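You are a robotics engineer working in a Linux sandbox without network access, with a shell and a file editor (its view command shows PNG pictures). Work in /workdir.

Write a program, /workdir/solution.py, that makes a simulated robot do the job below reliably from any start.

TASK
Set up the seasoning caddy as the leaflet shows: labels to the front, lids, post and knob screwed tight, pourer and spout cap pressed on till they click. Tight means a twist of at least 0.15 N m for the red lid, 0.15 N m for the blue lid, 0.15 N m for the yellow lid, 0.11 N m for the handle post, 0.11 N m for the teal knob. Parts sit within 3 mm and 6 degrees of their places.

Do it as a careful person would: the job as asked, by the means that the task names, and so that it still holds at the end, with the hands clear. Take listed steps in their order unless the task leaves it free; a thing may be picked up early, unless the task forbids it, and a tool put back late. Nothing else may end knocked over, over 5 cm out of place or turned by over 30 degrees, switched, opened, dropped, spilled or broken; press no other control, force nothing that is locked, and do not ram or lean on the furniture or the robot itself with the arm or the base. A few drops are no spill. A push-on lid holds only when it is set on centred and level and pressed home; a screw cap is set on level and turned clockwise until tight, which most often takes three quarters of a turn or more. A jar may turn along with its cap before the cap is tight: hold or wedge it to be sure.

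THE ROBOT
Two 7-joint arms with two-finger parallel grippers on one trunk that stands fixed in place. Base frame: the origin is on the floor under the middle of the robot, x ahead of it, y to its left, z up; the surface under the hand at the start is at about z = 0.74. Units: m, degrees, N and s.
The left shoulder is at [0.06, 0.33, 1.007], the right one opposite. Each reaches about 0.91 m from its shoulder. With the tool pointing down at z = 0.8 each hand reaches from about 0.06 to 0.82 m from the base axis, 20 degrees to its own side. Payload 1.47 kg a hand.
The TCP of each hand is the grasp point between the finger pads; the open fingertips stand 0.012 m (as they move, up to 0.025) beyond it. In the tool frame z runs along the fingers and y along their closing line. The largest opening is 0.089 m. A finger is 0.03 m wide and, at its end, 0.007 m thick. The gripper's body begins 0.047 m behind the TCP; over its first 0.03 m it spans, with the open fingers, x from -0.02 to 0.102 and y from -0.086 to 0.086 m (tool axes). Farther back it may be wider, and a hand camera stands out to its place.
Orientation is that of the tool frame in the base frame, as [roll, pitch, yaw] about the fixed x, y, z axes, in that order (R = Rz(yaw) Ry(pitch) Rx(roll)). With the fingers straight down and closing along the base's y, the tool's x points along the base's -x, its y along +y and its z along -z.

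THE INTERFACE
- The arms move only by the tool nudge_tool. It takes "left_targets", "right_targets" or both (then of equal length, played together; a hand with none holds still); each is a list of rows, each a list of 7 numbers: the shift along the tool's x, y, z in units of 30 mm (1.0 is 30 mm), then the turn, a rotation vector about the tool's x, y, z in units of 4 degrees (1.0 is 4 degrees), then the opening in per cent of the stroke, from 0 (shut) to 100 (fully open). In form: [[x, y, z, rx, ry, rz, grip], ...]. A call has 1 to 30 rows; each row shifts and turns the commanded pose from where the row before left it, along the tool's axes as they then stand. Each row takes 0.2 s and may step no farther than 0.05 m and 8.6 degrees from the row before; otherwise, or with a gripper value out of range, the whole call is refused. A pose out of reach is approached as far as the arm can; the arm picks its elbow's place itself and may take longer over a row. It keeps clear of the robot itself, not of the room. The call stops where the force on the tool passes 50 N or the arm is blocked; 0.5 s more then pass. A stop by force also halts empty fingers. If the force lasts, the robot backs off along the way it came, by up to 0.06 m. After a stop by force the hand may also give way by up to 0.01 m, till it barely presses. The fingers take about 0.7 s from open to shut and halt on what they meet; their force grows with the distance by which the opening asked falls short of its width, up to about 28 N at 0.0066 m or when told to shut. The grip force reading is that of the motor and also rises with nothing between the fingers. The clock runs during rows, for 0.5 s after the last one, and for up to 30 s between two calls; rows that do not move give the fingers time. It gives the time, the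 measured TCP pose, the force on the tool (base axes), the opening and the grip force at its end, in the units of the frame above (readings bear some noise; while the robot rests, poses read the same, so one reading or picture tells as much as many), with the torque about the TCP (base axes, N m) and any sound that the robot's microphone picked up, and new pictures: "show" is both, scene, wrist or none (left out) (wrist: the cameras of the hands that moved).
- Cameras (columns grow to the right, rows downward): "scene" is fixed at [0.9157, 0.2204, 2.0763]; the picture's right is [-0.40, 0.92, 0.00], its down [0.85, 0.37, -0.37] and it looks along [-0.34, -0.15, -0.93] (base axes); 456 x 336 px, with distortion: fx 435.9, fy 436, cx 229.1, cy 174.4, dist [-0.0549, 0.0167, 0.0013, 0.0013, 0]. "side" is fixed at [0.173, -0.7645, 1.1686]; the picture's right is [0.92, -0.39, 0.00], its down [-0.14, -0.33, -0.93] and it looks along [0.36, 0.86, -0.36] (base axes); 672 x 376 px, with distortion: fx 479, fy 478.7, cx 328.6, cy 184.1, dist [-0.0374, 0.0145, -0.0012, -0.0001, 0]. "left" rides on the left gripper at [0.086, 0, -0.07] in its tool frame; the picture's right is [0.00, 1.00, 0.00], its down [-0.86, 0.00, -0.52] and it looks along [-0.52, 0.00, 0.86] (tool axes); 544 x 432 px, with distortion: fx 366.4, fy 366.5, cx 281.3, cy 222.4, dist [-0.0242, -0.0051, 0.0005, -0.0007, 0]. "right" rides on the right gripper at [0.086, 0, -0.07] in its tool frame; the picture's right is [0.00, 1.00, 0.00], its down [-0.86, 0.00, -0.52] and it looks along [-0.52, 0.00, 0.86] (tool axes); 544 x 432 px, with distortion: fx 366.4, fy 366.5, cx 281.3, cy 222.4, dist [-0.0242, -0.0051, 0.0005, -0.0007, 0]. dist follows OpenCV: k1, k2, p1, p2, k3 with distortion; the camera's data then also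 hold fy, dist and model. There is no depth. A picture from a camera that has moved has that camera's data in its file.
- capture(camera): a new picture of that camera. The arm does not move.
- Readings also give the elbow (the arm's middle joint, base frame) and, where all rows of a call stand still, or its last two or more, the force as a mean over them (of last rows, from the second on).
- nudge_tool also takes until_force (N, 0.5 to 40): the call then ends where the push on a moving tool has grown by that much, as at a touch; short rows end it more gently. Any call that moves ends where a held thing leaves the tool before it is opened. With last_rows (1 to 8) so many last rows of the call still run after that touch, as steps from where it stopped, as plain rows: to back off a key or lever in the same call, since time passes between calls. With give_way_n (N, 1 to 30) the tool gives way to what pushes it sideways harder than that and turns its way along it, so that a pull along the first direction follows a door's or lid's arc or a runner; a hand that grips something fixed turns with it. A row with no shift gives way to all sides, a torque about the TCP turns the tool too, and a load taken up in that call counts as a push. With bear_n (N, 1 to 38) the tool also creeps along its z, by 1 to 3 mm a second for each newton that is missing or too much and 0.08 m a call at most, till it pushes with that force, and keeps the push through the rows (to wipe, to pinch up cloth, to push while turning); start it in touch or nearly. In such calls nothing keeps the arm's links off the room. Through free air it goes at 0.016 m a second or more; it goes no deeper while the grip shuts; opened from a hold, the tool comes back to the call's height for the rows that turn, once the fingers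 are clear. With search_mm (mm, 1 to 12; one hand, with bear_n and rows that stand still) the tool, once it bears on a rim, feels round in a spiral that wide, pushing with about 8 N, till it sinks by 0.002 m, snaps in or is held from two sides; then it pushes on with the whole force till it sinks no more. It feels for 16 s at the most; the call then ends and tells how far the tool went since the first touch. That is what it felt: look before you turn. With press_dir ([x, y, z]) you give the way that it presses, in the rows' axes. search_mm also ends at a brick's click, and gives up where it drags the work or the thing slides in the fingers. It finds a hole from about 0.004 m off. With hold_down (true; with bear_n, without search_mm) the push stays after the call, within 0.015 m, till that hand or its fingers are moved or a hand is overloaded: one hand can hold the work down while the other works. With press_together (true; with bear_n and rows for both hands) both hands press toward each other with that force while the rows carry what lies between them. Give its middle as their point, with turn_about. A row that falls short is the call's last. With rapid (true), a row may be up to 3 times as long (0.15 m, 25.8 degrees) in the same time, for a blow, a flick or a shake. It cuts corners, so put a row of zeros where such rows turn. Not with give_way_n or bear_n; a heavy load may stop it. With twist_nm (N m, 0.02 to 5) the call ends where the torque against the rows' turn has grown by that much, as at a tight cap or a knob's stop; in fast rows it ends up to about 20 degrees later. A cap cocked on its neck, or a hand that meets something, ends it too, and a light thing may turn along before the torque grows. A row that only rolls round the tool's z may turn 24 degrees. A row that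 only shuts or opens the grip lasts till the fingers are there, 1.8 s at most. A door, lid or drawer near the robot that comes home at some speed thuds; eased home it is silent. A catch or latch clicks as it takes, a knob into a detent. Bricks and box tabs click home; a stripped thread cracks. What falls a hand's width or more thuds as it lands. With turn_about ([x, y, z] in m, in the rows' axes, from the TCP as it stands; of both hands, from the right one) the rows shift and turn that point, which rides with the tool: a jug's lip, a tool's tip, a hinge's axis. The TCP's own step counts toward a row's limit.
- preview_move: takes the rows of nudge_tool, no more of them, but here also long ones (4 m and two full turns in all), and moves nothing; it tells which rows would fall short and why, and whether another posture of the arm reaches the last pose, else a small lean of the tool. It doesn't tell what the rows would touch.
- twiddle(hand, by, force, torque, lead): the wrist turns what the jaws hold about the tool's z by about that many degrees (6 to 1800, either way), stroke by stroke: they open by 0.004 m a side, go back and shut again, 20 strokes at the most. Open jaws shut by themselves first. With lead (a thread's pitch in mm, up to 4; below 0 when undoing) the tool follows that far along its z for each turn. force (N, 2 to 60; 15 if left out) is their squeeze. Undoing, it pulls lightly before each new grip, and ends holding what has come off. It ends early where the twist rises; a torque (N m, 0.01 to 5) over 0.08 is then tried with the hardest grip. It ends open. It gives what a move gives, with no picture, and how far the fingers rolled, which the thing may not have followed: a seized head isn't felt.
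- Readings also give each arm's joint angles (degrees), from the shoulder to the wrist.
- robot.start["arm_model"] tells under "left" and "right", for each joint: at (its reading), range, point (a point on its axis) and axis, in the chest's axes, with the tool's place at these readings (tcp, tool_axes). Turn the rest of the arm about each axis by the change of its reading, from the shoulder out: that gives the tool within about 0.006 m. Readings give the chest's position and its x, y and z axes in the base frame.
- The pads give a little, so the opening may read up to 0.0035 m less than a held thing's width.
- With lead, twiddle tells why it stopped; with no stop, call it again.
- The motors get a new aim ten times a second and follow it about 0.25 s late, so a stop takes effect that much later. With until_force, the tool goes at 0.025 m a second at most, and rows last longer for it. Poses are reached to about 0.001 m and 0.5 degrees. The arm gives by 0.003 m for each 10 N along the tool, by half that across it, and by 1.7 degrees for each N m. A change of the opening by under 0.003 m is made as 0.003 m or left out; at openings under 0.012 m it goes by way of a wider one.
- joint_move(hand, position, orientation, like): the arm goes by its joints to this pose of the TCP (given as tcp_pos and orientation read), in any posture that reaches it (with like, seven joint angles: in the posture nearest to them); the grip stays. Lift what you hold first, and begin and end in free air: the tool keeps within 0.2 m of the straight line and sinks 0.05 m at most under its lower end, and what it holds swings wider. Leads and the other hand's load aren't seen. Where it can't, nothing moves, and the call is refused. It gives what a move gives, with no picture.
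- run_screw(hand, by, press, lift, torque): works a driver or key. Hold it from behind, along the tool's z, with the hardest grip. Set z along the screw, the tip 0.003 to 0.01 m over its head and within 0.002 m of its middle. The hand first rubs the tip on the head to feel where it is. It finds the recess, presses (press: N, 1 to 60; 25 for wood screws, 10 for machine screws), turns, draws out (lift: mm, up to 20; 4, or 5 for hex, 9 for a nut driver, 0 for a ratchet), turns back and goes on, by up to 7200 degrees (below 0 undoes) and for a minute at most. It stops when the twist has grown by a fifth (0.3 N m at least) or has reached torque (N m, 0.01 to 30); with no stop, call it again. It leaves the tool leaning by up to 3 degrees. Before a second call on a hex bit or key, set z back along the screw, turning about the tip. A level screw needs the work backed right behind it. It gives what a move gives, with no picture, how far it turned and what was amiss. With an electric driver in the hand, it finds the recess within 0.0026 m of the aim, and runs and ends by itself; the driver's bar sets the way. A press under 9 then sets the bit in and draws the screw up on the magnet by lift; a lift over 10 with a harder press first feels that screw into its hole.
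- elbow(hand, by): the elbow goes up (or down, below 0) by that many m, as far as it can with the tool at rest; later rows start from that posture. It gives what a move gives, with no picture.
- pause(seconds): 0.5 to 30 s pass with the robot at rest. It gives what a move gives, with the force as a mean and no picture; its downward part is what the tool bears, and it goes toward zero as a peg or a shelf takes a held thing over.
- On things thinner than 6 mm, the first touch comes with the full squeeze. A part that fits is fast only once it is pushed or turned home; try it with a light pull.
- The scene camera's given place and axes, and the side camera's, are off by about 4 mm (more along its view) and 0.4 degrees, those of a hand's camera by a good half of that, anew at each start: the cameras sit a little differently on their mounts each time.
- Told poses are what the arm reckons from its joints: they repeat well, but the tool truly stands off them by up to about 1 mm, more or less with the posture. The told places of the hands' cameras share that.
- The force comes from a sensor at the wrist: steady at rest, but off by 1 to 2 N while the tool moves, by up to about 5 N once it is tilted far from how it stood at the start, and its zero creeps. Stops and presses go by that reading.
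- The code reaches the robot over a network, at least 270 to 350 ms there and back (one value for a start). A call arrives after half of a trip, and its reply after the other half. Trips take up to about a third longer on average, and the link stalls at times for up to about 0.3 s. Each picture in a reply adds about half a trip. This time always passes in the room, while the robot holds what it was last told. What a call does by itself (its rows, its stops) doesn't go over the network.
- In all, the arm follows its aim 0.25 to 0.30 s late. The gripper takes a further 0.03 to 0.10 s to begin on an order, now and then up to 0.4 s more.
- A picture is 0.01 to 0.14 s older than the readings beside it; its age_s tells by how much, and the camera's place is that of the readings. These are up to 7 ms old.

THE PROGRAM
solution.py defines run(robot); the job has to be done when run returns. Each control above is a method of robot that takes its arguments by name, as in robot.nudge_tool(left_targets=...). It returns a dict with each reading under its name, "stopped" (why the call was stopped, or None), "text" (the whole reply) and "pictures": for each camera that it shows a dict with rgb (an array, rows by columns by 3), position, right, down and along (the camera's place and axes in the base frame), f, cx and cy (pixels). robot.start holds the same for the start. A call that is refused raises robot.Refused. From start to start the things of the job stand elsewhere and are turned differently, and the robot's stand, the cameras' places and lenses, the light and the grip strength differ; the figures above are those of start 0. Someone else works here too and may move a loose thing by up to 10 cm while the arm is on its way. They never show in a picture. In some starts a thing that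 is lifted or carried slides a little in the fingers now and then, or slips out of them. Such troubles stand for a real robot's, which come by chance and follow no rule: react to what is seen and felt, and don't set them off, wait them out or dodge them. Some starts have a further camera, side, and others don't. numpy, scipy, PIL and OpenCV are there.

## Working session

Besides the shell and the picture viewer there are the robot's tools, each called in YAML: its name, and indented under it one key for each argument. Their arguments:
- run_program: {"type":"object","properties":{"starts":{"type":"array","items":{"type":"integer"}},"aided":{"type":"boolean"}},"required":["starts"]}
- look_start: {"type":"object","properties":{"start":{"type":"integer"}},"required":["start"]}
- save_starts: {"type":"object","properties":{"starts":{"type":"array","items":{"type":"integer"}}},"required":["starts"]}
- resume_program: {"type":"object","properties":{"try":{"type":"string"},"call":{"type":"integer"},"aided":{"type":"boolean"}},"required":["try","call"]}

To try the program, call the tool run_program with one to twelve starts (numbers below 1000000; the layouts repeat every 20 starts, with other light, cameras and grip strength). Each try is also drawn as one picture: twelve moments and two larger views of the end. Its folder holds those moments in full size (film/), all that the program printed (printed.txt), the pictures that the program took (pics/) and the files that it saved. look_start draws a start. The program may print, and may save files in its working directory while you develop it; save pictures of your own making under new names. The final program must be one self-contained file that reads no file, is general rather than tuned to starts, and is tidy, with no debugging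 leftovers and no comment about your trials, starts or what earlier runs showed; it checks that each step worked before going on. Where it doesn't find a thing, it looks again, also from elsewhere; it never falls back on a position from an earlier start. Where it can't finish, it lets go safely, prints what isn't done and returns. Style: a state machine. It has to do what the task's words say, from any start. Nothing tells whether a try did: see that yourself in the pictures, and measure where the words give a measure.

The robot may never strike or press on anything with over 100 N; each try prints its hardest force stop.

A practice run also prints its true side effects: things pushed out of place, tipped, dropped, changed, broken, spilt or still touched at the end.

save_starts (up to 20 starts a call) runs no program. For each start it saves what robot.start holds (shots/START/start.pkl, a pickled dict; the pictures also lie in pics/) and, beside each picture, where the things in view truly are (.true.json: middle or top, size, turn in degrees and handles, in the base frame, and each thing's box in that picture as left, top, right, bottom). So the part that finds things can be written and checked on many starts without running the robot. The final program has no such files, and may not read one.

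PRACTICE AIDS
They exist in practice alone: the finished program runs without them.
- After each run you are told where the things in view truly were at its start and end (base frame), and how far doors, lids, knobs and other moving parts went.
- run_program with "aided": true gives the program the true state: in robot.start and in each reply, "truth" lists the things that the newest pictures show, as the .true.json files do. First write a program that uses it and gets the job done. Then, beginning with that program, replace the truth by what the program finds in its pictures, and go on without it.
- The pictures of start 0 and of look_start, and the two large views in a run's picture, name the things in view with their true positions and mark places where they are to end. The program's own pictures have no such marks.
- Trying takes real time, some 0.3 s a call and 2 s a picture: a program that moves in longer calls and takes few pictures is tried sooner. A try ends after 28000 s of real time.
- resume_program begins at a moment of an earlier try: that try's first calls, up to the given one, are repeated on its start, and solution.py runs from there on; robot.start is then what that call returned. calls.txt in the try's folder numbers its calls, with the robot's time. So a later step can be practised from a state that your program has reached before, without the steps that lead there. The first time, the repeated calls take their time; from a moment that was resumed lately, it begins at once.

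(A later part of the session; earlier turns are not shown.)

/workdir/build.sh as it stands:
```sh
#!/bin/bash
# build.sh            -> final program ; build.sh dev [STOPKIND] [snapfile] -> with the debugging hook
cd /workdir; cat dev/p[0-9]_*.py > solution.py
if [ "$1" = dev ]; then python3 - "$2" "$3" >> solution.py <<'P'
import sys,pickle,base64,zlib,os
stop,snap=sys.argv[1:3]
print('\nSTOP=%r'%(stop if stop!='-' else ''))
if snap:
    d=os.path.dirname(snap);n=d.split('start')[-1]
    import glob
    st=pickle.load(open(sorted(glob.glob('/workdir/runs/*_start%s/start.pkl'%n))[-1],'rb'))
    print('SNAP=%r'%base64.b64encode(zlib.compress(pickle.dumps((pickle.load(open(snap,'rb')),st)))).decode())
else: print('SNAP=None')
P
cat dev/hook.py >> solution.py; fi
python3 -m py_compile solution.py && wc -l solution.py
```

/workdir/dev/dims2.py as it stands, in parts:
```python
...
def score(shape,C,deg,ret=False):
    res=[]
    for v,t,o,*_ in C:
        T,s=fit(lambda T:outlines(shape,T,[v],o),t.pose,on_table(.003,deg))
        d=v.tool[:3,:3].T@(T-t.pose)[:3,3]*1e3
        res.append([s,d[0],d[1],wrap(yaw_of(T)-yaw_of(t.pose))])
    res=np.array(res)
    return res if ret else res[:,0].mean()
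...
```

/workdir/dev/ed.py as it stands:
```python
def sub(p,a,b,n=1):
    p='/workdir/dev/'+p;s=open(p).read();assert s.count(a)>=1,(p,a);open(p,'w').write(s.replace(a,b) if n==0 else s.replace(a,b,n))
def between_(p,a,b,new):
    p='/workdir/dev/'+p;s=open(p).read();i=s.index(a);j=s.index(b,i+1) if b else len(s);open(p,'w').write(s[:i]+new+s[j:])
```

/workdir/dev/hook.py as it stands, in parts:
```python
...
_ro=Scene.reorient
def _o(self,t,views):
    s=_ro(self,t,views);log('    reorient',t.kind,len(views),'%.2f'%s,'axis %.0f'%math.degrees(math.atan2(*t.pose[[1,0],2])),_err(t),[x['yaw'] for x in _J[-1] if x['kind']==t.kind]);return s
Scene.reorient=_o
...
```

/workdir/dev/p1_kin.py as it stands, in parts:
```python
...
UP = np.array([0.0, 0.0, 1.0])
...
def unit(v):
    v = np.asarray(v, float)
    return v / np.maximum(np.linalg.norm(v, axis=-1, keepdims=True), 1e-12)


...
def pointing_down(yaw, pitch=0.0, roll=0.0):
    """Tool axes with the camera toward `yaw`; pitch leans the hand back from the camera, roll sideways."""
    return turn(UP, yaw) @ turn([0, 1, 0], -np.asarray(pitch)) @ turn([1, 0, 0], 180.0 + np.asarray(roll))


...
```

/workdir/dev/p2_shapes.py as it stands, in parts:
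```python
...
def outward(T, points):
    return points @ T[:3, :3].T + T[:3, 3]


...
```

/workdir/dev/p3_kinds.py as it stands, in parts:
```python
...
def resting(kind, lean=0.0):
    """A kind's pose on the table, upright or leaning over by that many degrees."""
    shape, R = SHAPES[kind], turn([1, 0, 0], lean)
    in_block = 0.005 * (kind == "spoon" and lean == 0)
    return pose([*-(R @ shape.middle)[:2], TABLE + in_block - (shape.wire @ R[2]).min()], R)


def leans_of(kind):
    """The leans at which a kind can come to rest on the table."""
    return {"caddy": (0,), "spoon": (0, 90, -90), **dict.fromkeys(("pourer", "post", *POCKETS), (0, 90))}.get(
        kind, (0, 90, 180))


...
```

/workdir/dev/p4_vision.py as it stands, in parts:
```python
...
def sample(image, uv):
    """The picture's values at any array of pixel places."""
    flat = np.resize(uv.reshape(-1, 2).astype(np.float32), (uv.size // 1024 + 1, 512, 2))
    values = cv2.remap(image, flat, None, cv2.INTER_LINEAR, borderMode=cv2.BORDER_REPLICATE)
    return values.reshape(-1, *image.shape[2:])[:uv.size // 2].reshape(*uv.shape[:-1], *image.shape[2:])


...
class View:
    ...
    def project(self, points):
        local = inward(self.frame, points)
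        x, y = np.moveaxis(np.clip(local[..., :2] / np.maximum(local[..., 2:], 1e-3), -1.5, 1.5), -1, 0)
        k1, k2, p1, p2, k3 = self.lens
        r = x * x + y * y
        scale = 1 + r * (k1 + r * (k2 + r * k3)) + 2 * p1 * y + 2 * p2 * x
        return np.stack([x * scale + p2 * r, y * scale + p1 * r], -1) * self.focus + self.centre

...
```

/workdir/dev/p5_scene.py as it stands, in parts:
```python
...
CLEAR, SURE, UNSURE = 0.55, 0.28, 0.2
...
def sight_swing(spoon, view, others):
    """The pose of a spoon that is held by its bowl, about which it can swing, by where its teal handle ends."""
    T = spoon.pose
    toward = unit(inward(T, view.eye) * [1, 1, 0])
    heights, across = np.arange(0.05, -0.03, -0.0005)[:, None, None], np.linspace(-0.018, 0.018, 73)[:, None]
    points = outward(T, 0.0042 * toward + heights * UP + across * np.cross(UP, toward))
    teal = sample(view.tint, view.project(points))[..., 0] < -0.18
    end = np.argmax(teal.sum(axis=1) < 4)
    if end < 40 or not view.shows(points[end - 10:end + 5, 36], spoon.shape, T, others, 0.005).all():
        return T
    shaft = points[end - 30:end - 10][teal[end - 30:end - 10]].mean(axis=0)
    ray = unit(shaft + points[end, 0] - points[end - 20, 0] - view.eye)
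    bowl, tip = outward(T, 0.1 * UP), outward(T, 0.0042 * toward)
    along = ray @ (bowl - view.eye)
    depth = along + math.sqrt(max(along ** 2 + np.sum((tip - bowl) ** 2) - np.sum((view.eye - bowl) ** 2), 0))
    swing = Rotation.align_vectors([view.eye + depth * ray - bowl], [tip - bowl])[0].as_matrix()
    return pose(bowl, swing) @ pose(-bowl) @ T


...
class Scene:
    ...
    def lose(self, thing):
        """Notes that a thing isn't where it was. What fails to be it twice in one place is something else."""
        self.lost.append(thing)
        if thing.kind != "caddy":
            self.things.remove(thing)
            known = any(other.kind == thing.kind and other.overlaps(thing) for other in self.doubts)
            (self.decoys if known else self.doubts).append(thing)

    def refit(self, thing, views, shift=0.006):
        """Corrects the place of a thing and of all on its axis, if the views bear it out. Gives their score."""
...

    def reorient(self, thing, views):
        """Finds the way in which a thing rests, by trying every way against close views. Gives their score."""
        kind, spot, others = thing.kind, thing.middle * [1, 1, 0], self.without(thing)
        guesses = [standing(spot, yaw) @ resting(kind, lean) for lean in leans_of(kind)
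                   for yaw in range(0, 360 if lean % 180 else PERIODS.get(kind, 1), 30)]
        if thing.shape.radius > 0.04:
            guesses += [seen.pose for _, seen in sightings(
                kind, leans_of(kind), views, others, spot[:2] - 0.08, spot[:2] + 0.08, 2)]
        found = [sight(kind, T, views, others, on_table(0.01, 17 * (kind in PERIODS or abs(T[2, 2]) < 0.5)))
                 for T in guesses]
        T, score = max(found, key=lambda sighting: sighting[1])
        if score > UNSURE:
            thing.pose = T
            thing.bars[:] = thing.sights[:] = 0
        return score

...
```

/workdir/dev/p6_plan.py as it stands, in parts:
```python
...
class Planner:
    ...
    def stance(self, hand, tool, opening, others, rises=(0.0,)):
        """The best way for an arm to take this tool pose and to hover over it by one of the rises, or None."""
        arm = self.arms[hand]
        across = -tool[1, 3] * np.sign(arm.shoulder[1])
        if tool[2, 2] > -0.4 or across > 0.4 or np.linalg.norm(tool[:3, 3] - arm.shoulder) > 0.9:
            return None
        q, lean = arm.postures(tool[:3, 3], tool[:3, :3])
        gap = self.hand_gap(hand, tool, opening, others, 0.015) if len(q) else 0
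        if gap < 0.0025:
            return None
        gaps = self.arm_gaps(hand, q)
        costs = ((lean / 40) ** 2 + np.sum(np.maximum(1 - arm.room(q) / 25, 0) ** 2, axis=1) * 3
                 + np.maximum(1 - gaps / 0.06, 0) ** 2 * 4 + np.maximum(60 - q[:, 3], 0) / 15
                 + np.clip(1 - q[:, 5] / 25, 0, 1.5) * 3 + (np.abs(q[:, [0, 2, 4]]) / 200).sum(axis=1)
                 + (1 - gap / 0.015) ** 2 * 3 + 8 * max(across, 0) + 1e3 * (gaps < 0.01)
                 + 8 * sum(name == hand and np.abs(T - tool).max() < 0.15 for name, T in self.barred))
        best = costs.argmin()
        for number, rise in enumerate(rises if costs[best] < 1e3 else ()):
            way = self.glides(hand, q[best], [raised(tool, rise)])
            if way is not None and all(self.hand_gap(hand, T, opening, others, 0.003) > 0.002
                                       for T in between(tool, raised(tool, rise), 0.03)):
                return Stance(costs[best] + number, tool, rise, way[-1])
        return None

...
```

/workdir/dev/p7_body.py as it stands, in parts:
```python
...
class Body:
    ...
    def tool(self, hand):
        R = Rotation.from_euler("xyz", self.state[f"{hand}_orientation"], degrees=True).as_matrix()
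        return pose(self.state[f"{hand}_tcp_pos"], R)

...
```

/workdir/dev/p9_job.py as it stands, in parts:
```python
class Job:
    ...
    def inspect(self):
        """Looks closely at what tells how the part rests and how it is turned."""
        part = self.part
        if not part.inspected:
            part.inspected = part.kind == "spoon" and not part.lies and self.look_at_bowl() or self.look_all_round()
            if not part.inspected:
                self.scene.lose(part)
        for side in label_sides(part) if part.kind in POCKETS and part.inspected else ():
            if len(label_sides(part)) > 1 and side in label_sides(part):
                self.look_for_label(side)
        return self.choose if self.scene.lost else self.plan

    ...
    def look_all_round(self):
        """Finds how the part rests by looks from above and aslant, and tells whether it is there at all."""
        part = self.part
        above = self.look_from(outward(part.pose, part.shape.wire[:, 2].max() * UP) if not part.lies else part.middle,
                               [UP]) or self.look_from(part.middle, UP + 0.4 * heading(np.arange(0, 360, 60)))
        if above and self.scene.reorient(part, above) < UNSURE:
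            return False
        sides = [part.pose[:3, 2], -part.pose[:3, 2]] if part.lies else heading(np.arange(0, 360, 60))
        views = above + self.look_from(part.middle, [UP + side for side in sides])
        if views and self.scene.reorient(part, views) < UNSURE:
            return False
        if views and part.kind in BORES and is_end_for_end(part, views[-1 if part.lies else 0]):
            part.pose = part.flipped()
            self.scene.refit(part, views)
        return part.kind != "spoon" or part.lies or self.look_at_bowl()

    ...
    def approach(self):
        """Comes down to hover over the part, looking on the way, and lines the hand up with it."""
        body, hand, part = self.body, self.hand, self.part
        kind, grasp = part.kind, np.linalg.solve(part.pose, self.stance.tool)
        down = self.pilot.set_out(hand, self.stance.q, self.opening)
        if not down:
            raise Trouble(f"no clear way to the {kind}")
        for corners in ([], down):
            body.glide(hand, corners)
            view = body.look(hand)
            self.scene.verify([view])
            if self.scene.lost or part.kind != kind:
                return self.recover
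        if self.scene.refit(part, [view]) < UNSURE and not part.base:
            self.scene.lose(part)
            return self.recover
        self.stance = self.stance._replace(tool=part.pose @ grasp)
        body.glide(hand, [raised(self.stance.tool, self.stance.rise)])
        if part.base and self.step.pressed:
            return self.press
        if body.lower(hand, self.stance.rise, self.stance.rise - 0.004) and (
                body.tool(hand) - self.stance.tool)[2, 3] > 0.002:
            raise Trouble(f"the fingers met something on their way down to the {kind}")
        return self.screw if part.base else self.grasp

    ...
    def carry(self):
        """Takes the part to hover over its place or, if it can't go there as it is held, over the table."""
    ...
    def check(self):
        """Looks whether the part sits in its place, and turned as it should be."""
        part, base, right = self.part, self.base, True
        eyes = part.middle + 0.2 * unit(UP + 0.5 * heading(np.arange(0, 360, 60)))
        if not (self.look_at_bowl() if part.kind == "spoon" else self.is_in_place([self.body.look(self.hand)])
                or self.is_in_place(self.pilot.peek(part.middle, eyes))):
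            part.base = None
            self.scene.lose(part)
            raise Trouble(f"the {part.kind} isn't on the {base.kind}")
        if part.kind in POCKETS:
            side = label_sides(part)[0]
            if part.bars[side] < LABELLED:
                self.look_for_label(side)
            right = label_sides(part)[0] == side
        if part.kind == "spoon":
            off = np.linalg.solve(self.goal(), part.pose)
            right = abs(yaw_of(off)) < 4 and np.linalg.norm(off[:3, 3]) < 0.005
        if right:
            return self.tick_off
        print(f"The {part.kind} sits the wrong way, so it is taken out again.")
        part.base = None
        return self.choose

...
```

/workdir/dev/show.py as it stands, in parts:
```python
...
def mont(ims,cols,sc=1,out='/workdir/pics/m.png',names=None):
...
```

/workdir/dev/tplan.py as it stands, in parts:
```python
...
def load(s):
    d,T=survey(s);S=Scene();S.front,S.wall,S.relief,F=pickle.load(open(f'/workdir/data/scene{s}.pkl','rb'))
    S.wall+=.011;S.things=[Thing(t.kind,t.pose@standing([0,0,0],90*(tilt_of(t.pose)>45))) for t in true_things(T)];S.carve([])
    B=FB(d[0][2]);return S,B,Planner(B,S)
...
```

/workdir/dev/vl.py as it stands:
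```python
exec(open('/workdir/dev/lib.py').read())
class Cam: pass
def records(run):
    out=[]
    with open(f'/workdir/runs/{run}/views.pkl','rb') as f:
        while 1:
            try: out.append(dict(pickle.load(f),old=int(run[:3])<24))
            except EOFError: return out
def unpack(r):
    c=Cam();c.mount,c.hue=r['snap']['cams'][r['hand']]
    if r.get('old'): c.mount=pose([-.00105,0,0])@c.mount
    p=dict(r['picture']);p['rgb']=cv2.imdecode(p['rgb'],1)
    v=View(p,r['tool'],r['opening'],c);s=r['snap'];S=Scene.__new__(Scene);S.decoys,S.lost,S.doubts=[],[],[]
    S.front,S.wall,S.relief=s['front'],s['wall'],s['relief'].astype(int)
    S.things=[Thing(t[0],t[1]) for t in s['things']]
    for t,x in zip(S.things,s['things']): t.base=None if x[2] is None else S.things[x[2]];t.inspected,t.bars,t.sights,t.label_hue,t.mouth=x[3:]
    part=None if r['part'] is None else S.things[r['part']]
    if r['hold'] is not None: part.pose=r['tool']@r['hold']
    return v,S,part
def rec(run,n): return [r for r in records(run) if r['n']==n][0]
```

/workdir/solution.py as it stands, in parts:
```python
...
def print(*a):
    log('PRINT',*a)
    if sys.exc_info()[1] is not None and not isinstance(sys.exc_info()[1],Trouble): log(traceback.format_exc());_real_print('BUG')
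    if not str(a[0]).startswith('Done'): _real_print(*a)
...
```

View /workdir/pics/m.png

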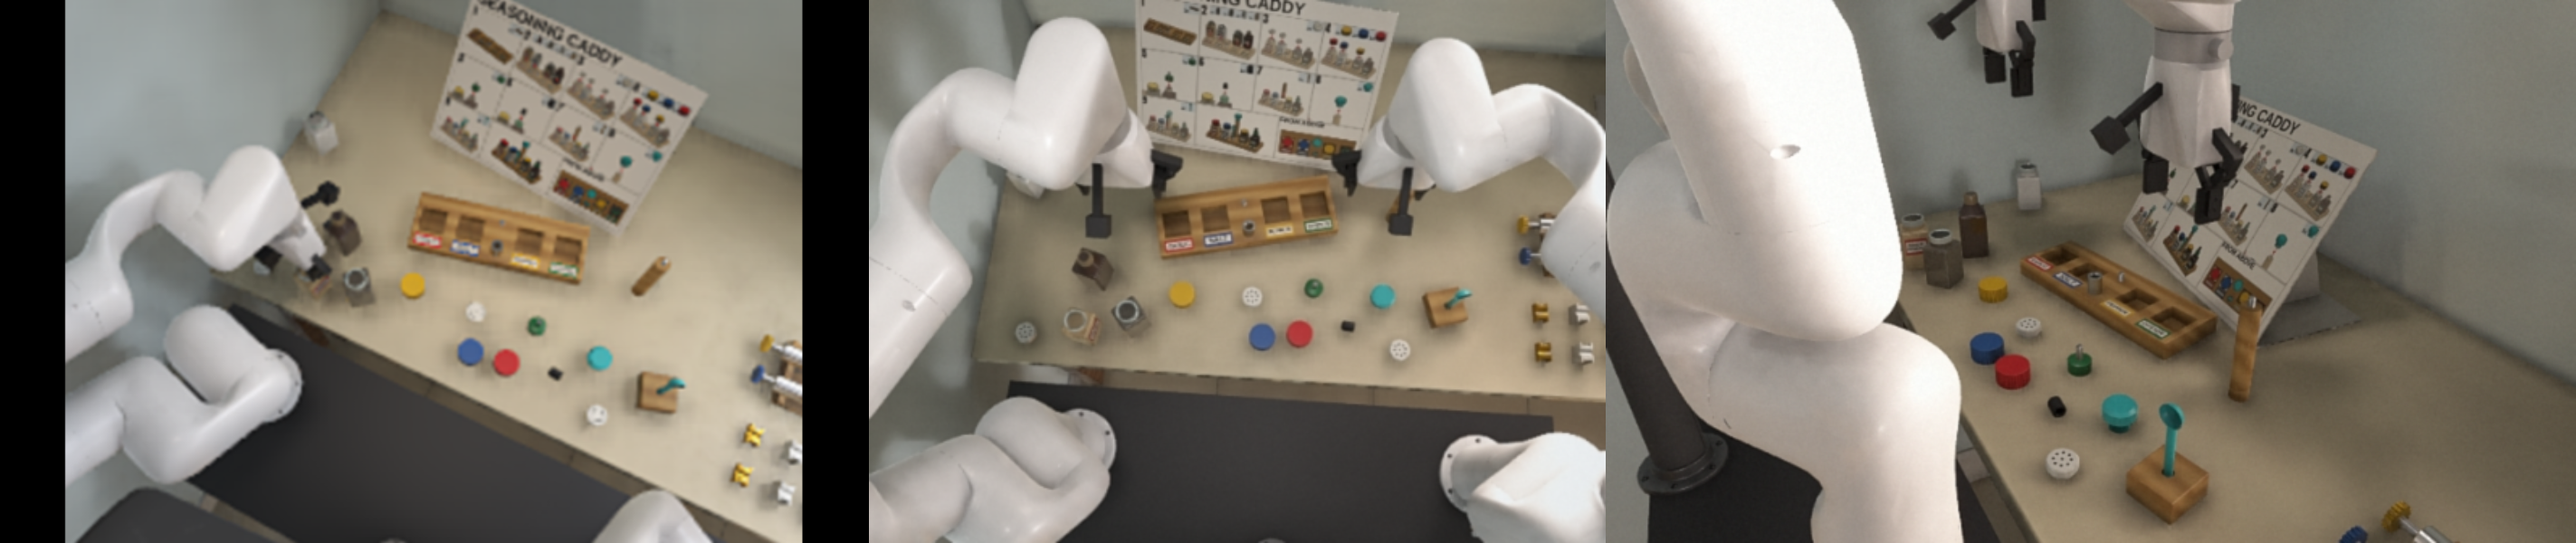

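```bash
cd /workdir; cat dev/p1_kin.py dev/p2_shapes.py > solution.py; cat >> solution.py <<'E'

def run(robot):
    s=robot.start
    for k in ('left_joint angles','left_elbow','left_tcp_pos','right_joint angles'): print(k,s[k])
    for c in ('scene','side'):
        try: robot.capture(camera=c)
        except Exception as e: print(e)
    for eye,target in (([.3,-.1,1.25],[-.15,.25,1.1]),([.35,-.05,1.15],[-.2,0,1.0])):
        ray=unit(np.array(target)-eye)
        for pitch in (-25,-15,0):
            R=pointing_down(-25,pitch)
            try:
                r=robot.joint_move(hand='right',position=[.33,-.12,1.08 if pitch==-25 else 1.1],orientation=Rotation.from_matrix(R).as_euler('xyz',degrees=True).tolist())
                robot.capture(camera='right');break
            except Exception as e: print(e)
        break
    for pitch in (-45,):
        R=pointing_down(-30,pitch)
        try:
            r=robot.joint_move(hand='right',position=[.33,-.12,1.1],orientation=Rotation.from_matrix(R).as_euler('xyz',degrees=True).tolist())
            robot.capture(camera='right')
        except Exception as e: print(e)
E
```

```text
(no output)
```

resume_program:
  try: "026_start29"
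  call: 75

```text
start 29: the program ran to its end; ended at 160 s after 6 calls; force stops 0; side effects: none; picture: runs/027_start29/film.png
truly, at the start (base frame, m): bamboo caddy base middle [0.483, 0.079, 0.769], turned -78.0 degrees; garlic shaker middle [0.257, 0.34, 0.783], turned -12.0 degrees; sifter top middle [0.245, 0.444, 0.748], turned -163.0 degrees; salt shaker middle [0.528, 0.48, 0.783], turned 68.0 degrees; sifter top middle [0.335, 0.058, 0.748], turned -83.0 degrees; pepper shaker middle [0.279, 0.258, 0.783], turned -141.0 degrees; sifter top middle [0.257, -0.199, 0.748], turned -169.0 degrees; oyster sauce cruet middle [0.357, 0.333, 0.796], turned 164.0 degrees; teal spice spoon middle [0.338, -0.278, 0.802], turned -75.0 degrees; red lid middle [0.274, -0.028, 0.752], turned -96.0 degrees; blue lid middle [0.264, 0.036, 0.752], turned -84.0 degrees; yellow lid middle [0.33, 0.18, 0.752], turned 161.0 degrees; green pourer middle [0.359, -0.05, 0.759], turned -112.0 degrees; black spout cap middle [0.294, -0.111, 0.749], turned 83.0 degrees; handle post middle [0.505, -0.191, 0.811], turned -72.0 degrees; teal knob middle [0.347, -0.168, 0.757], turned 30.0 degrees
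truly, at the end (base frame, m): bamboo caddy base middle [0.483, 0.079, 0.769], turned -78.0 degrees; garlic shaker middle [0.257, 0.34, 0.783], turned -12.0 degrees; sifter top middle [0.245, 0.444, 0.748], turned -163.0 degrees; salt shaker middle [0.528, 0.48, 0.783], turned 68.0 degrees; sifter top middle [0.335, 0.058, 0.748], turned -83.0 degrees; pepper shaker middle [0.279, 0.258, 0.783], turned -141.0 degrees; sifter top middle [0.257, -0.199, 0.748], turned -169.0 degrees; oyster sauce cruet middle [0.357, 0.333, 0.796], turned 164.0 degrees; teal spice spoon middle [0.338, -0.278, 0.802], turned -75.0 degrees; red lid middle [0.274, -0.028, 0.752], turned -96.0 degrees; blue lid middle [0.264, 0.036, 0.752], turned -84.0 degrees; yellow lid middle [0.33, 0.18, 0.752], turned 161.0 degrees; green pourer middle [0.359, -0.05, 0.759], turned -112.0 degrees; black spout cap middle [0.294, -0.111, 0.749], turned 83.0 degrees; handle post middle [0.505, -0.191, 0.811], turned -72.0 degrees; teal knob middle [0.347, -0.168, 0.757], turned 30.0 degrees
left_joint angles [15.4, -60.3, -21.9, 173.9, -20.8, 65.8, 1.5]
left_elbow [-0.157, 0.4099, 1.195]
left_tcp_pos [0.2575, 0.3431, 0.8742]
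right_joint angles [-30.5, -46.1, 0.7, 135.9, 0.2, 90.5, -29.7]
```

```bash
cd /workdir; grep -h -E " (approach|seat|set_down) .* q \[" runs/02[456]_start*/log.txt -H | sed 's/\[/ /;s/\]//;s/runs\///;s/\/log.txt:/ /' | awk '{j=$(NF-3); if (j>160) print j,$0}' | sort -n | sed 's/  */ /g' | cut -c1-130 | tail -32; python3 - <<'E'
import pickle
print(pickle.load(open('/workdir/runs/026_start29/start.pkl','rb'))['arm_model']['left']['range'])
E
```

```text
167. 026_start28 593 1570 set_down spoon right tilt 6 yaw 151 q 6. -43. 3. 167. -3. 51. -142.
167. 026_start29 592 1575 set_down spoon right tilt 10 yaw -165 q -15. -46. 28. 167. 29. 49. 154.
168. 024_start12 198 418 approach sifter right tilt 0 yaw 30 q 11. -22. 3. 168. 2. 34. -18.
168. 026_start19 108 222 approach garlic left tilt 0 yaw -95 q 14. -43. 1. 168. 1. 55. -81.
168. 026_start19 292 582 approach sifter left tilt 0 yaw 30 q -6. -21. -1. 168. -0. 34. 24.
168. 026_start28 580 1546 set_down spoon right tilt 7 yaw 151 q 5. -43. 4. 168. -2. 50. -142.
168. 026_start28 588 1561 set_down spoon right tilt 8 yaw 151 q 8. -44. 1. 168. -5. 50. -139.
168. 026_start28 602 1588 set_down spoon right tilt 7 yaw 151 q 5. -43. 4. 168. -2. 50. -142.
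168. 026_start28 610 1603 set_down spoon right tilt 7 yaw 151 q 5. -43. 4. 168. -2. 50. -142.
168. 026_start28 619 1619 set_down spoon right tilt 6 yaw 150 q 4. -44. 4. 168. 0. 50. -144.
169. 025_start30 312 718 approach yellow lid left tilt 0 yaw 30 q 8. -32. 42. 169. 33. 41. 50.
169. 025_start31 195 413 approach sifter left tilt 10 yaw 0 q -32. -26. 12. 169. 3. 47. -23.
169. 025_start33 165 352 approach sifter left tilt 0 yaw 0 q 10. -23. 4. 169. 3. 34. 12.
169. 026_start1 181 396 approach sifter right tilt 0 yaw -30 q -10. -29. 38. 169. 29. 38. 31.
169. 026_start19 356 738 approach yellow lid left tilt 0 yaw -30 q -3. -32. 40. 169. 32. 41. -22.
169. 026_start28 576 1538 set_down spoon right tilt 10 yaw 151 q 10. -46. -0. 169. -8. 49. -136.
169. 026_start28 598 1580 set_down spoon right tilt 9 yaw 151 q 7. -45. 3. 169. -5. 49. -139.
169. 026_start28 606 1595 set_down spoon right tilt 9 yaw 151 q 6. -45. 3. 169. -5. 49. -139.
169. 026_start28 615 1612 set_down spoon right tilt 10 yaw 151 q 10. -46. -0. 169. -8. 49. -136.
169. 026_start30 334 755 approach yellow lid left tilt 0 yaw 30 q 8. -32. 42. 169. 33. 41. 50.
169. 026_start34 135 277 approach cruet left tilt 0 yaw 115 q 8. -54. 0. 169. 0. 65. 123.
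170. 024_start1 201 431 approach sifter right tilt 0 yaw -30 q 0. -26. 26. 170. 19. 36. 38.
170. 024_start1 248 525 approach sifter right tilt 0 yaw 60 q 1. -27. 25. 170. 19. 36. -52.
170. 026_start28 584 1553 set_down spoon right tilt 10 yaw 151 q 9. -46. 0. 170. -8. 49. -136.
170. 026_start29 76 155 approach pepper left tilt 0 yaw -50 q 17. -46. 1. 170. 1. 56. -33.
171. 026_start29 588 1567 set_down spoon right tilt 15 yaw -165 q -11. -51. 24. 171. 30. 45. 154.
172. 025_start34 290 651 approach yellow lid left tilt 0 yaw -90 q 5. -35. 34. 172. 29. 41. -78.
172. 026_start12 181 390 approach sifter right tilt 0 yaw 0 q 2. -32. 33. 172. 27. 39. 8.
172. 026_start29 67 137 approach garlic left tilt 0 yaw -14 q -38. -67. 37. 172. 35. 73. -47.
172. 026_start34 352 791 approach yellow lid left tilt 0 yaw -60 q 5. -34. 35. 172. 29. 41. -48.
174. 026_start29 582 1556 set_down spoon right tilt 18 yaw -165 q -8. -54. 23. 174. 30. 43. 154.
177. 026_start29 182 373 approach sifter left tilt 0 yaw -90 q -46. -39. 21. 177. 20. 41. -135.
[[-175.0, 175.0], [-116.0, 118.0], [-175.0, 175.0], [-3.0, 181.0], [-175.0, 175.0], [-95.0, 178.0], [-175.0, 175.0]]
```

```bash
cd /workdir; ls runs/027_start29/pics; python3 - <<'E'
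import cv2,numpy as np,glob
ims=[cv2.imread(p) for p in sorted(glob.glob('runs/027_start29/pics/*.png'))[-4:]]
h=400;cv2.imwrite('pics/m.png',np.hstack([cv2.resize(i,(int(i.shape[1]*h/i.shape[0]),h)) for i in ims]))
E
```

```text
097_scene.json
097_scene.png
098_side.json
098_side.png
100_right.json
100_right.png
102_right.json
102_right.png
```

View /workdir/pics/m.png

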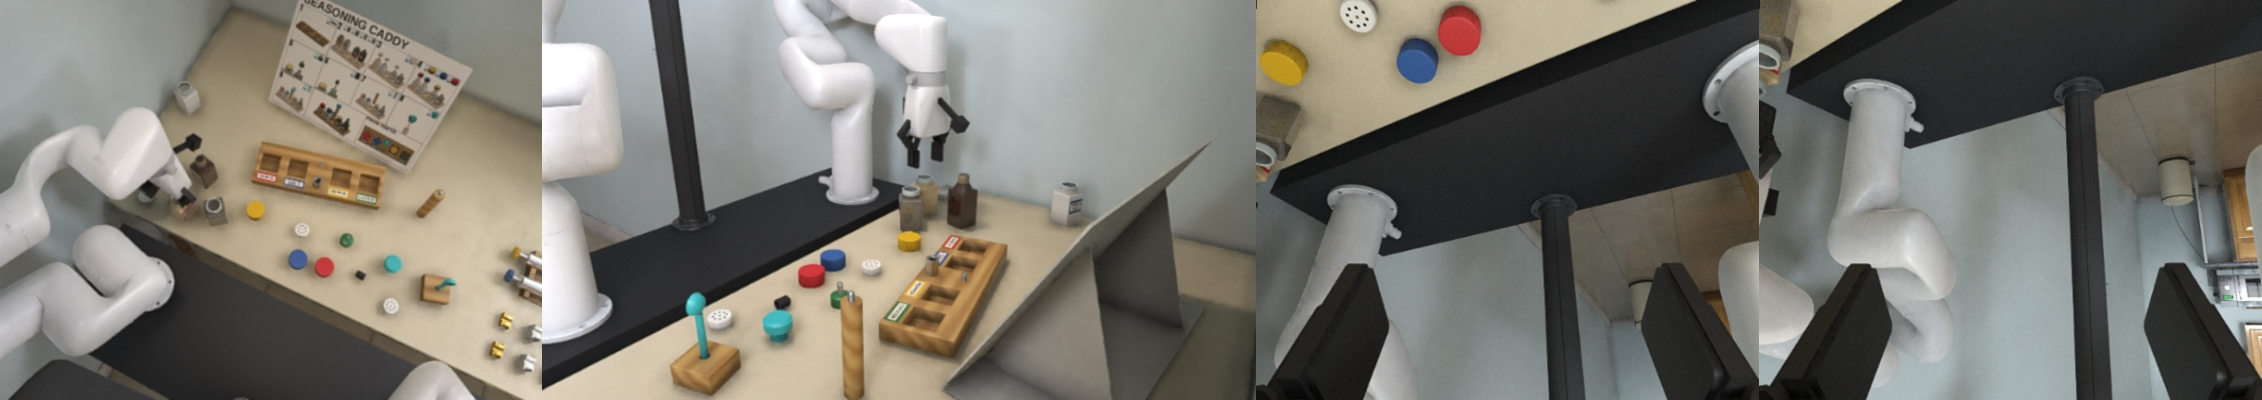

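```bash
cd /workdir; cat dev/p1_kin.py dev/p2_shapes.py > solution.py; cat >> solution.py <<'E'

def run(robot):
    s=robot.start
    print(s['left_joint angles'],s['left_elbow'],s['left_tcp_pos'])
    for d in (.02,.07):
        r=robot.preview_move(left_targets=[[0,0,d/14/.03,0,0,0,72]]*14);print({k:v for k,v in r.items() if k not in('pictures',)})
    for i in range(7):
        r=robot.nudge_tool(left_targets=[[0,0,.005/.03,0,0,0,72]]*2,until_force=4);print(r['left_joint angles'],r['left_elbow'],r['left_tcp_pos'],r['stopped'])
        if r['stopped']: break
E
```

```text
(no output)
```

resume_program:
  try: "026_start29"
  call: 74

```text
start 29: the program ran to its end; ended at 161 s after 9 calls; force stops 0; side effects: none; picture: runs/028_start29/film.png
truly, at the start (base frame, m): bamboo caddy base middle [0.483, 0.079, 0.769], turned -78.0 degrees; garlic shaker middle [0.257, 0.34, 0.783], turned -12.0 degrees; sifter top middle [0.245, 0.444, 0.748], turned -163.0 degrees; salt shaker middle [0.528, 0.48, 0.783], turned 68.0 degrees; sifter top middle [0.335, 0.058, 0.748], turned -83.0 degrees; pepper shaker middle [0.279, 0.258, 0.783], turned -141.0 degrees; sifter top middle [0.257, -0.199, 0.748], turned -169.0 degrees; oyster sauce cruet middle [0.357, 0.333, 0.796], turned 164.0 degrees; teal spice spoon middle [0.338, -0.278, 0.802], turned -75.0 degrees; red lid middle [0.274, -0.028, 0.752], turned -96.0 degrees; blue lid middle [0.264, 0.036, 0.752], turned -84.0 degrees; yellow lid middle [0.33, 0.18, 0.752], turned 161.0 degrees; green pourer middle [0.359, -0.05, 0.759], turned -112.0 degrees; black spout cap middle [0.294, -0.111, 0.749], turned 83.0 degrees; handle post middle [0.505, -0.191, 0.811], turned -72.0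 degrees; teal knob middle [0.347, -0.168, 0.757], turned 30.0 degrees
truly, at the end (base frame, m): bamboo caddy base middle [0.483, 0.079, 0.769], turned -78.0 degrees; garlic shaker middle [0.257, 0.34, 0.783], turned -12.0 degrees; sifter top middle [0.245, 0.444, 0.748], turned -163.0 degrees; salt shaker middle [0.528, 0.48, 0.783], turned 68.0 degrees; sifter top middle [0.335, 0.058, 0.748], turned -83.0 degrees; pepper shaker middle [0.279, 0.258, 0.783], turned -141.0 degrees; sifter top middle [0.257, -0.199, 0.748], turned -169.0 degrees; oyster sauce cruet middle [0.357, 0.333, 0.796], turned 164.0 degrees; teal spice spoon middle [0.338, -0.278, 0.802], turned -75.0 degrees; red lid middle [0.274, -0.028, 0.752], turned -96.0 degrees; blue lid middle [0.264, 0.036, 0.752], turned -84.0 degrees; yellow lid middle [0.33, 0.18, 0.752], turned 161.0 degrees; green pourer middle [0.359, -0.05, 0.759], turned -112.0 degrees; black spout cap middle [0.294, -0.111, 0.749], turned 83.0 degrees; handle post middle [0.505, -0.191, 0.811], turned -72.0 degrees; teal knob middle [0.347, -0.168, 0.757], turned 30.0 degrees
[-35.2, -66.0, 34.7, 172.6, 33.2, 71.9, -42.6] [-0.127, 0.1609, 1.166] [0.2579, 0.3413, 0.8756]
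{'stopped': None, 'text': 'every row is in reach', 'every row is in reach': ''}
{'stopped': None, 'text': 'every row is in reach', 'every row is in reach': ''}
[-35.3, -65.1, 36.7, 173.7, 35.3, 70.0, -43.1] [-0.1238, 0.161, 1.168] [0.258, 0.341, 0.8653] None
[-34.6, -63.9, 37.9, 174.9, 36.6, 67.7, -43.0] [-0.1232, 0.1641, 1.173] [0.2578, 0.3412, 0.8555] None
[-30.2, -60.0, 35.1, 176.4, 34.0, 62.8, -39.7] [-0.1259, 0.1871, 1.191] [0.258, 0.3411, 0.8457] None
[-25.7, -56.0, 31.1, 177.9, 30.5, 57.7, -36.2] [-0.1241, 0.2113, 1.2078] [0.2579, 0.3412, 0.8358] None
[-22.0, -52.3, 27.8, 179.2, 27.6, 52.9, -33.3] [-0.1187, 0.2309, 1.2229] [0.2579, 0.3411, 0.825] None
[-19.5, -49.1, 25.5, 180.1, 25.7, 48.8, -31.4] [-0.1121, 0.245, 1.235] [0.2582, 0.3409, 0.8161] None
[-17.6, -45.6, 23.9, 181.1, 24.4, 44.5, -30.0] [-0.101, 0.2569, 1.2461] [0.2582, 0.3409, 0.8056] None
```

```bash
cd /workdir; export OMP_NUM_THREADS=1 OPENBLAS_NUM_THREADS=1; cat > /tmp/e.py <<'E'
exec(open('/workdir/dev/ed.py').read())
sub('p6_plan.py','''                 + np.maximum(1 - gaps / 0.06, 0) ** 2 * 4 + np.maximum(60 - q[:, 3], 0) / 15
''','''                 + np.maximum(1 - gaps / 0.06, 0) ** 2 * 4 + np.maximum(60 - q[:, 3], 0) / 15
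                 + np.maximum(q[:, 3] - 173, 0)
''')
sub('p5_scene.py','''    def reorient(self, thing, views):
        """Finds the way in which a thing rests, by trying every way against close views. Gives their score."""''','''    def reorient(self, thing, views, leans):
        """Finds the way in which a thing rests, by trying these leans against close views. Gives their score."""''')
sub('p5_scene.py','''resting(kind, lean) for lean in leans_of(kind)
''','''resting(kind, lean) for lean in leans
''')
sub('p5_scene.py','''                kind, leans_of(kind), views, others, spot''','''                kind, leans, views, others, spot''')
sub('p9_job.py','''        if above and self.scene.reorient(part, above) < UNSURE:
            return False
''','''        if above and self.scene.reorient(part, above, leans_of(part.kind)) < UNSURE:
            return False
        leans = [lean for lean in leans_of(part.kind) if not above or bool(lean % 180) == part.lies]
''')
sub('p9_job.py','self.scene.reorient(part, views) < UNSURE','self.scene.reorient(part, views, leans) < UNSURE')
sub('p9_job.py','if self.scene.refit(part, [view]) < UNSURE and not part.base:','if self.scene.refit(part, [view]) < UNSURE:')
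sub('p5_scene.py','''            self.things.remove(thing)
            known''','''            self.things.remove(thing)
            thing.base = None
            known''')
sub('p9_job.py','''            part.base = None
            self.scene.lose(part)''','''            self.scene.lose(part)''')
sub('hook.py','''def _o(self,t,views):
    s=_ro(self,t,views)''','''def _o(self,t,views,leans):
    s=_ro(self,t,views,leans)''')
E
python3 /tmp/e.py; cat dev/tspoon.py; python3 dev/tspoon.py 2>&1 | head -60
```

```text
exec(open('/workdir/dev/vl.py').read())
import copy
if not os.path.exists('data/spoon.pkl'):
    C=[]
    for d in sorted(glob.glob('runs/026_*')):
        R=[r for r in records(d[5:]) if r['part'] is not None and r['snap']['things'][r['part']][0]=='spoon' and r['state'] in('grasp','seat','feel_in')]
        if R: C.append((d[9:],R[:5]))
    pickle.dump(C,open('data/spoon.pkl','wb'))
C=pickle.load(open('data/spoon.pkl','rb'))
ims=[];names=[]
for name,R in C:
    v,S,p=unpack(R[1]);hold=R[1]['hold'];o=[];v,S,p=unpack(R[0]);E=imprint(p.shape,v.tool@hold,v,S.without(p))
    for r in R[1:4]:
        v,S,p=unpack(r);t=[x for x in r['truth'] if x['kind']=='spoon'][0];p.pose=v.tool@hold
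        e0=inward(pose(R=v.tool[:3,:3]),p.middle-t['centre'])*1e3
        p.pose=sight_slide(p,E,v,S.without(p));p.pose=sight_swing(p,v,S.without(p));h=np.linalg.solve(v.tool,p.pose)
        o.append('tip %s bowl %.1f'%(((h-hold)[:3,3]*1e3).round(1),((outward(h,.1*UP)-outward(hold,.1*UP))[2]*1e3)))
        hold=h
        if r is R[2] and len(ims)<8: ims.append(cv2.resize(draw(v,[p],3)[220:1120,650:1030],None,fx=.5,fy=.5));names.append(name)
    print(name,e0.round(1),' | '.join(o))
mont(ims,8,names=names)
start1 [ 0.8 -0.8 -0.2] tip [0.3 0.3 0. ] bowl -0.0 | tip [ 0.1  1.  -0. ] bowl -0.0
start12 [ 0.5 -0.2 -0.2] tip [ 0.7 -0.9 -0.1] bowl -0.0 | tip [ 0.7 -0.3 -0.1] bowl 0.0 | tip [-0.5  0.3  0.1] bowl 0.0
start2 [ 1.9 -0.  -0.1] tip [ 0.1  0.1 -0. ] bowl -0.0 | tip [ 0.7 -0.  -0.1] bowl 0.0 | tip [-0.5  0.3  0.1] bowl -0.0
start28 [ 1.6  0.5 -0.2] tip [ 0.3 -0.7 -0. ] bowl 0.0 | tip [1.  0.3 0. ] bowl 0.0 | tip [ 0.3 -0.3 -0. ] bowl 0.0
start29 [ 0.6 -1.1  0.5] tip [-0.1 -1.3 -0. ] bowl -0.0 | tip [ 2.   0.2 -0. ] bowl -0.0 | tip [-0.8  0.3  0. ] bowl -0.0
start30 [-0.5 -0.1  0.4] tip [-1.1 -0.  -0. ] bowl -0.0 | tip [1.1 1.  0. ] bowl 0.0 | tip [-0.4 -0.3  0. ] bowl -0.0
start34 [-0.5  0.2  0.3] tip [ 0.1 -0.4 -0. ] bowl 0.0 | tip [ 1.   0.6 -0.5] bowl -0.2 | tip [-0.5 -0.1  0.1] bowl -0.0
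start35 [1.3 0.6 0.4] tip [ 0.5 -0.8 -0. ] bowl 0.0 | tip [ 1.8  0.  -0. ] bowl 0.0 | tip [ 0.1  0.1 -0.2] bowl -0.2
start37 [ 1.2 -0.3  0.2] tip [ 0.  -0.6  0. ] bowl 0.0 | tip [ 0.9  0.2 -0. ] bowl -0.0 | tip [ 0.5 -0.2 -0. ] bowl 0.0
start38 [-0.2 -1.8  0.1] tip [ 0.1 -0.7 -0. ] bowl -0.0 | tip [ 1.2 -0.1 -0.2] bowl 0.0 | tip [-0.2  0.3  0. ] bowl 0.0
start7 [ 1.1 -0.7 -0.5] tip [ 0.4 -0.5 -0.1] bowl -0.0 | tip [ 0.9 -0.  -0.2] bowl -0.0 | tip [-0.7  0.   0.1] bowl 0.0
```

```bash
cd /workdir; export OMP_NUM_THREADS=1 OPENBLAS_NUM_THREADS=1; cat > /tmp/a.py <<'E'
exec(open('/workdir/dev/vl.py').read())
C=pickle.load(open('data/spoon.pkl','rb'))
ims=[];names=[]
for k in (1,2):
  for name,R in C[:10]:
    hold=R[1]['hold'];v,S,p=unpack(R[k]);p.pose=v.tool@hold
    c=v.project(outward(p.pose,.006*UP))
    im=cv2.getRectSubPix(cv2.imdecode(R[k]['picture']['rgb'],1),(50,70),(float(c[0]),float(c[1])))
    ims.append(cv2.resize(im,None,fx=4,fy=4,interpolation=cv2.INTER_NEAREST));names.append(name)
mont(ims,10,names=names)
E
python3 /tmp/a.py
```

```text
(no output)
```

View /workdir/pics/m.png

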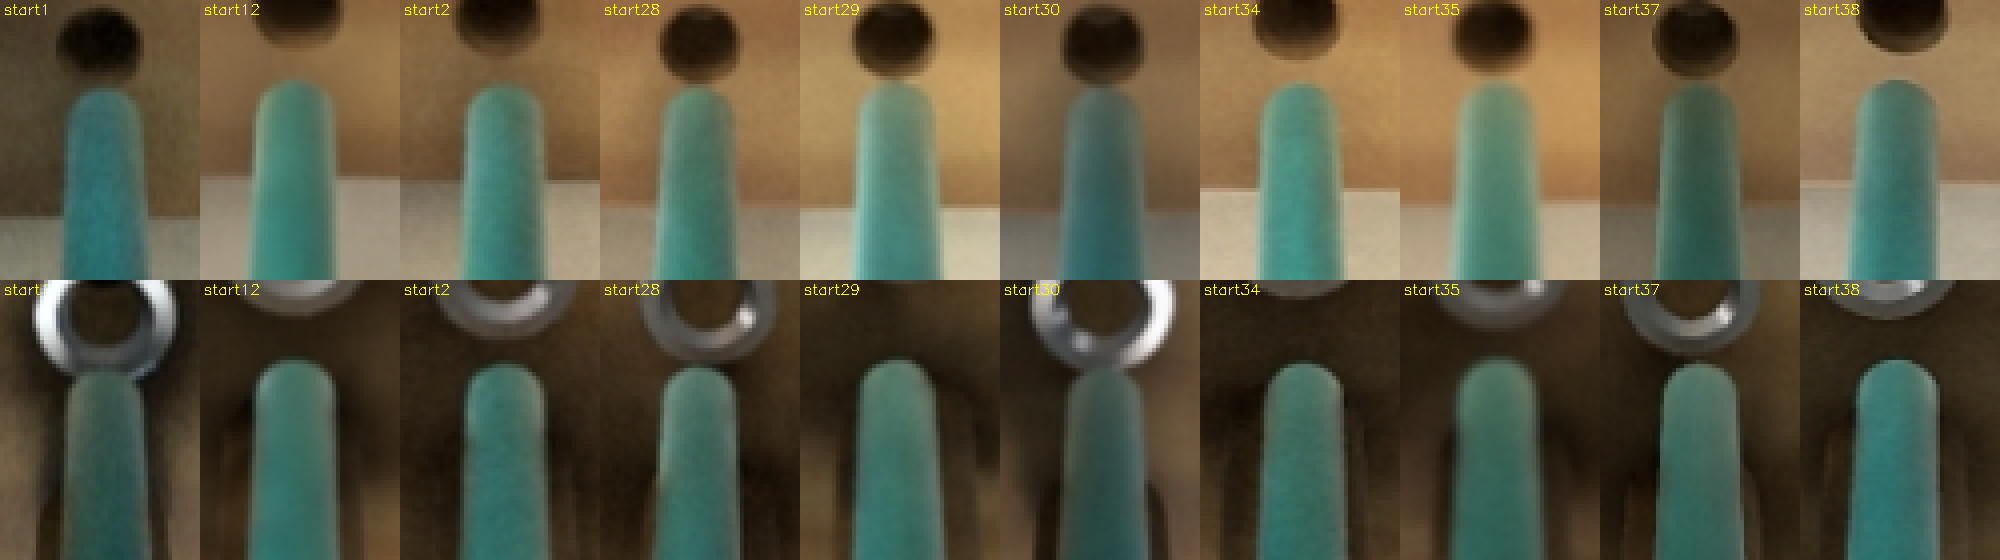

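```bash
cd /workdir; export OMP_NUM_THREADS=1 OPENBLAS_NUM_THREADS=1; cat > /tmp/e.py <<'E'
exec(open('/workdir/dev/ed.py').read())
sub('p5_scene.py','''    ray = unit(shaft + points[end, 0] - points[end - 20, 0] - view.eye)
''','''    line = shaft + np.arange(-0.005, -0.015, -0.0002)[:, None] * UP
    falls = ndimage.gaussian_filter1d(sample(view.image, view.project(line)) @ [-1, 1, 0], 6, order=1)
    ray = unit(line[falls.argmin()] - view.eye)
''')
E
python3 /tmp/e.py; python3 dev/tspoon.py
```

```text
start1 [ 0.8 -0.8 -0.2] tip [ 0.4  0.3 -0. ] bowl 0.0 | tip [-0.  1. -0.] bowl 0.0
start12 [ 0.3 -0.2 -0.2] tip [ 0.8 -0.9 -0.1] bowl -0.0 | tip [ 0.2 -0.3 -0. ] bowl -0.0 | tip [-0.2  0.4  0. ] bowl 0.0
start2 [ 1.8 -0.  -0. ] tip [ 0.2  0.1 -0. ] bowl -0.0 | tip [ 0.3 -0.  -0.1] bowl 0.0 | tip [-0.5  0.3  0.1] bowl -0.0
start28 [ 1.5  0.5 -0.2] tip [ 0.7 -0.7 -0. ] bowl 0.0 | tip [0.4 0.3 0. ] bowl 0.0 | tip [ 0.2 -0.3 -0. ] bowl 0.0
start29 [ 0.5 -1.   0.5] tip [ 0.9 -1.3 -0. ] bowl 0.0 | tip [ 0.8  0.3 -0. ] bowl -0.0 | tip [-0.3  0.3  0. ] bowl 0.0
start30 [-0.3 -0.1  0.3] tip [ 0.1 -0.   0. ] bowl -0.0 | tip [ 0.5  1.1 -0. ] bowl -0.0 | tip [ 0.3 -0.4  0. ] bowl -0.0
start34 [-0.7  0.2  0.5] tip [ 0.5 -0.4 -0.1] bowl 0.0 | tip [ 0.4  0.6 -0.3] bowl -0.1 | tip [-0.5 -0.1  0.1] bowl -0.0
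start35 [1.2 0.7 0.4] tip [ 1.4 -0.8 -0. ] bowl -0.0 | tip [ 0.7  0.1 -0. ] bowl -0.0 | tip [ 0.1  0.  -0.2] bowl -0.2
start37 [ 1.3 -0.3  0.2] tip [ 1.  -0.6 -0. ] bowl 0.0 | tip [ 0.1  0.3 -0. ] bowl 0.0 | tip [ 0.2 -0.3 -0. ] bowl -0.0
start38 [-0.4 -1.8  0.1] tip [ 0.9 -0.7 -0.2] bowl -0.0 | tip [ 0.1 -0.1 -0. ] bowl 0.0 | tip [-0.   0.3  0. ] bowl 0.0
start7 [ 0.9 -0.7 -0.4] tip [ 0.4 -0.5 -0.1] bowl -0.0 | tip [ 0.3 -0.1 -0.1] bowl 0.0 | tip [-0.2  0.   0. ] bowl 0.0
```

```bash
cd /workdir; sed -i 's/0\.0042 \* toward/0.0049 * toward/g' dev/p5_scene.py; for f in runs/02[3456]_start*/log.txt; do awk -v f=$f '/ grasp /{g++;k=$4} /left the fingers|held thing|leaves the tool|slipped|left the tool/ && /PRINT/{print f,"grasp#"g,k,$0}' $f; done | sed 's/runs\///;s/\/log.txt//;s/PRINT Trouble in//;s/  */ /g' | cut -c1-170; grep -c " grasp " runs/026_start38/log.txt; grep PRINT runs/026_start38/log.txt | cut -c1-140
```

```text
024_start1 grasp#1 pepper 72 152 'grasp': stopped in row 7 (left hand): the held thing left the tool; the commanded pose is now the measured one
025_start22 grasp#14 post 465 1046 'grasp': stopped in row 7 (right hand): the held thing left the tool; the commanded pose is now the measured one
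025_start28 grasp#7 sifter 224 488 'recover': stopped in row 2 (right hand): the held thing left the tool; the commanded pose is now the measured one
025_start37 grasp#2 cruet 89 183 'grasp': stopped in row 8 (left hand): the held thing left the tool; the commanded pose is now the measured one
025_start37 grasp#24 post 762 1748 'grasp': stopped in row 3 (right hand): the held thing left the tool; the commanded pose is now the measured one
025_start38 grasp#5 cruet 232 525 'grasp': stopped in row 8 (left hand): the held thing left the tool; the commanded pose is now the measured one
026_start19 grasp#4 garlic 187 379 'grasp': stopped in row 6 (left hand): the held thing left the tool; the commanded pose is now the measured one
026_start29 grasp#10 red 299 681 'carry': stopped (left hand): the held thing left the tool; the commanded pose is now the measured one
026_start37 grasp#8 red 246 503 'grasp': stopped in row 6 (left hand): the held thing left the tool; the commanded pose is now the measured one
026_start38 grasp#7 sifter 264 547 'carry': stopped (left hand): the held thing left the tool; the commanded pose is now the measured one
026_start7 grasp#1 pepper 70 147 'grasp': stopped in row 9 (left hand): the held thing left the tool; the commanded pose is now the measured one
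026_start7 grasp#14 cap 503 1142 'carry': stopped in row 6 (right hand): the held thing left the tool; the commanded pose is now the measured one
17
  85    175 PRINT Done: garlic on the caddy.
 162    337 PRINT Done: cruet on the caddy.
 188    390 PRINT Done: salt on the caddy.
 227    475 PRINT Done: pepper on the caddy.
 250    517 PRINT Done: sifter on the pepper.
 264    547 PRINT Trouble in 'carry': stopped (left hand): the held thing left the tool; the commanded pose is now the measured one
 309    647 PRINT Done: sifter on the garlic.
 330    692 PRINT Done: sifter on the salt.
 369    800 PRINT Done: blue lid on the salt.
 407    915 PRINT Done: yellow lid on the pepper.
 433   1013 PRINT Done: red lid on the garlic.
 469   1085 PRINT Done: pourer on the cruet.
 514   1176 PRINT Done: cap on the pourer.
 538   1308 PRINT Done: post on the caddy.
 564   1518 PRINT Done: knob on the post.
 609   1609 PRINT Trouble in 'check': the spoon isn't on the caddy
1028   2408 PRINT Not done: spoon on the caddy.
```

```bash
cd /workdir
./build.sh dev
```

```text
2251 solution.py
```

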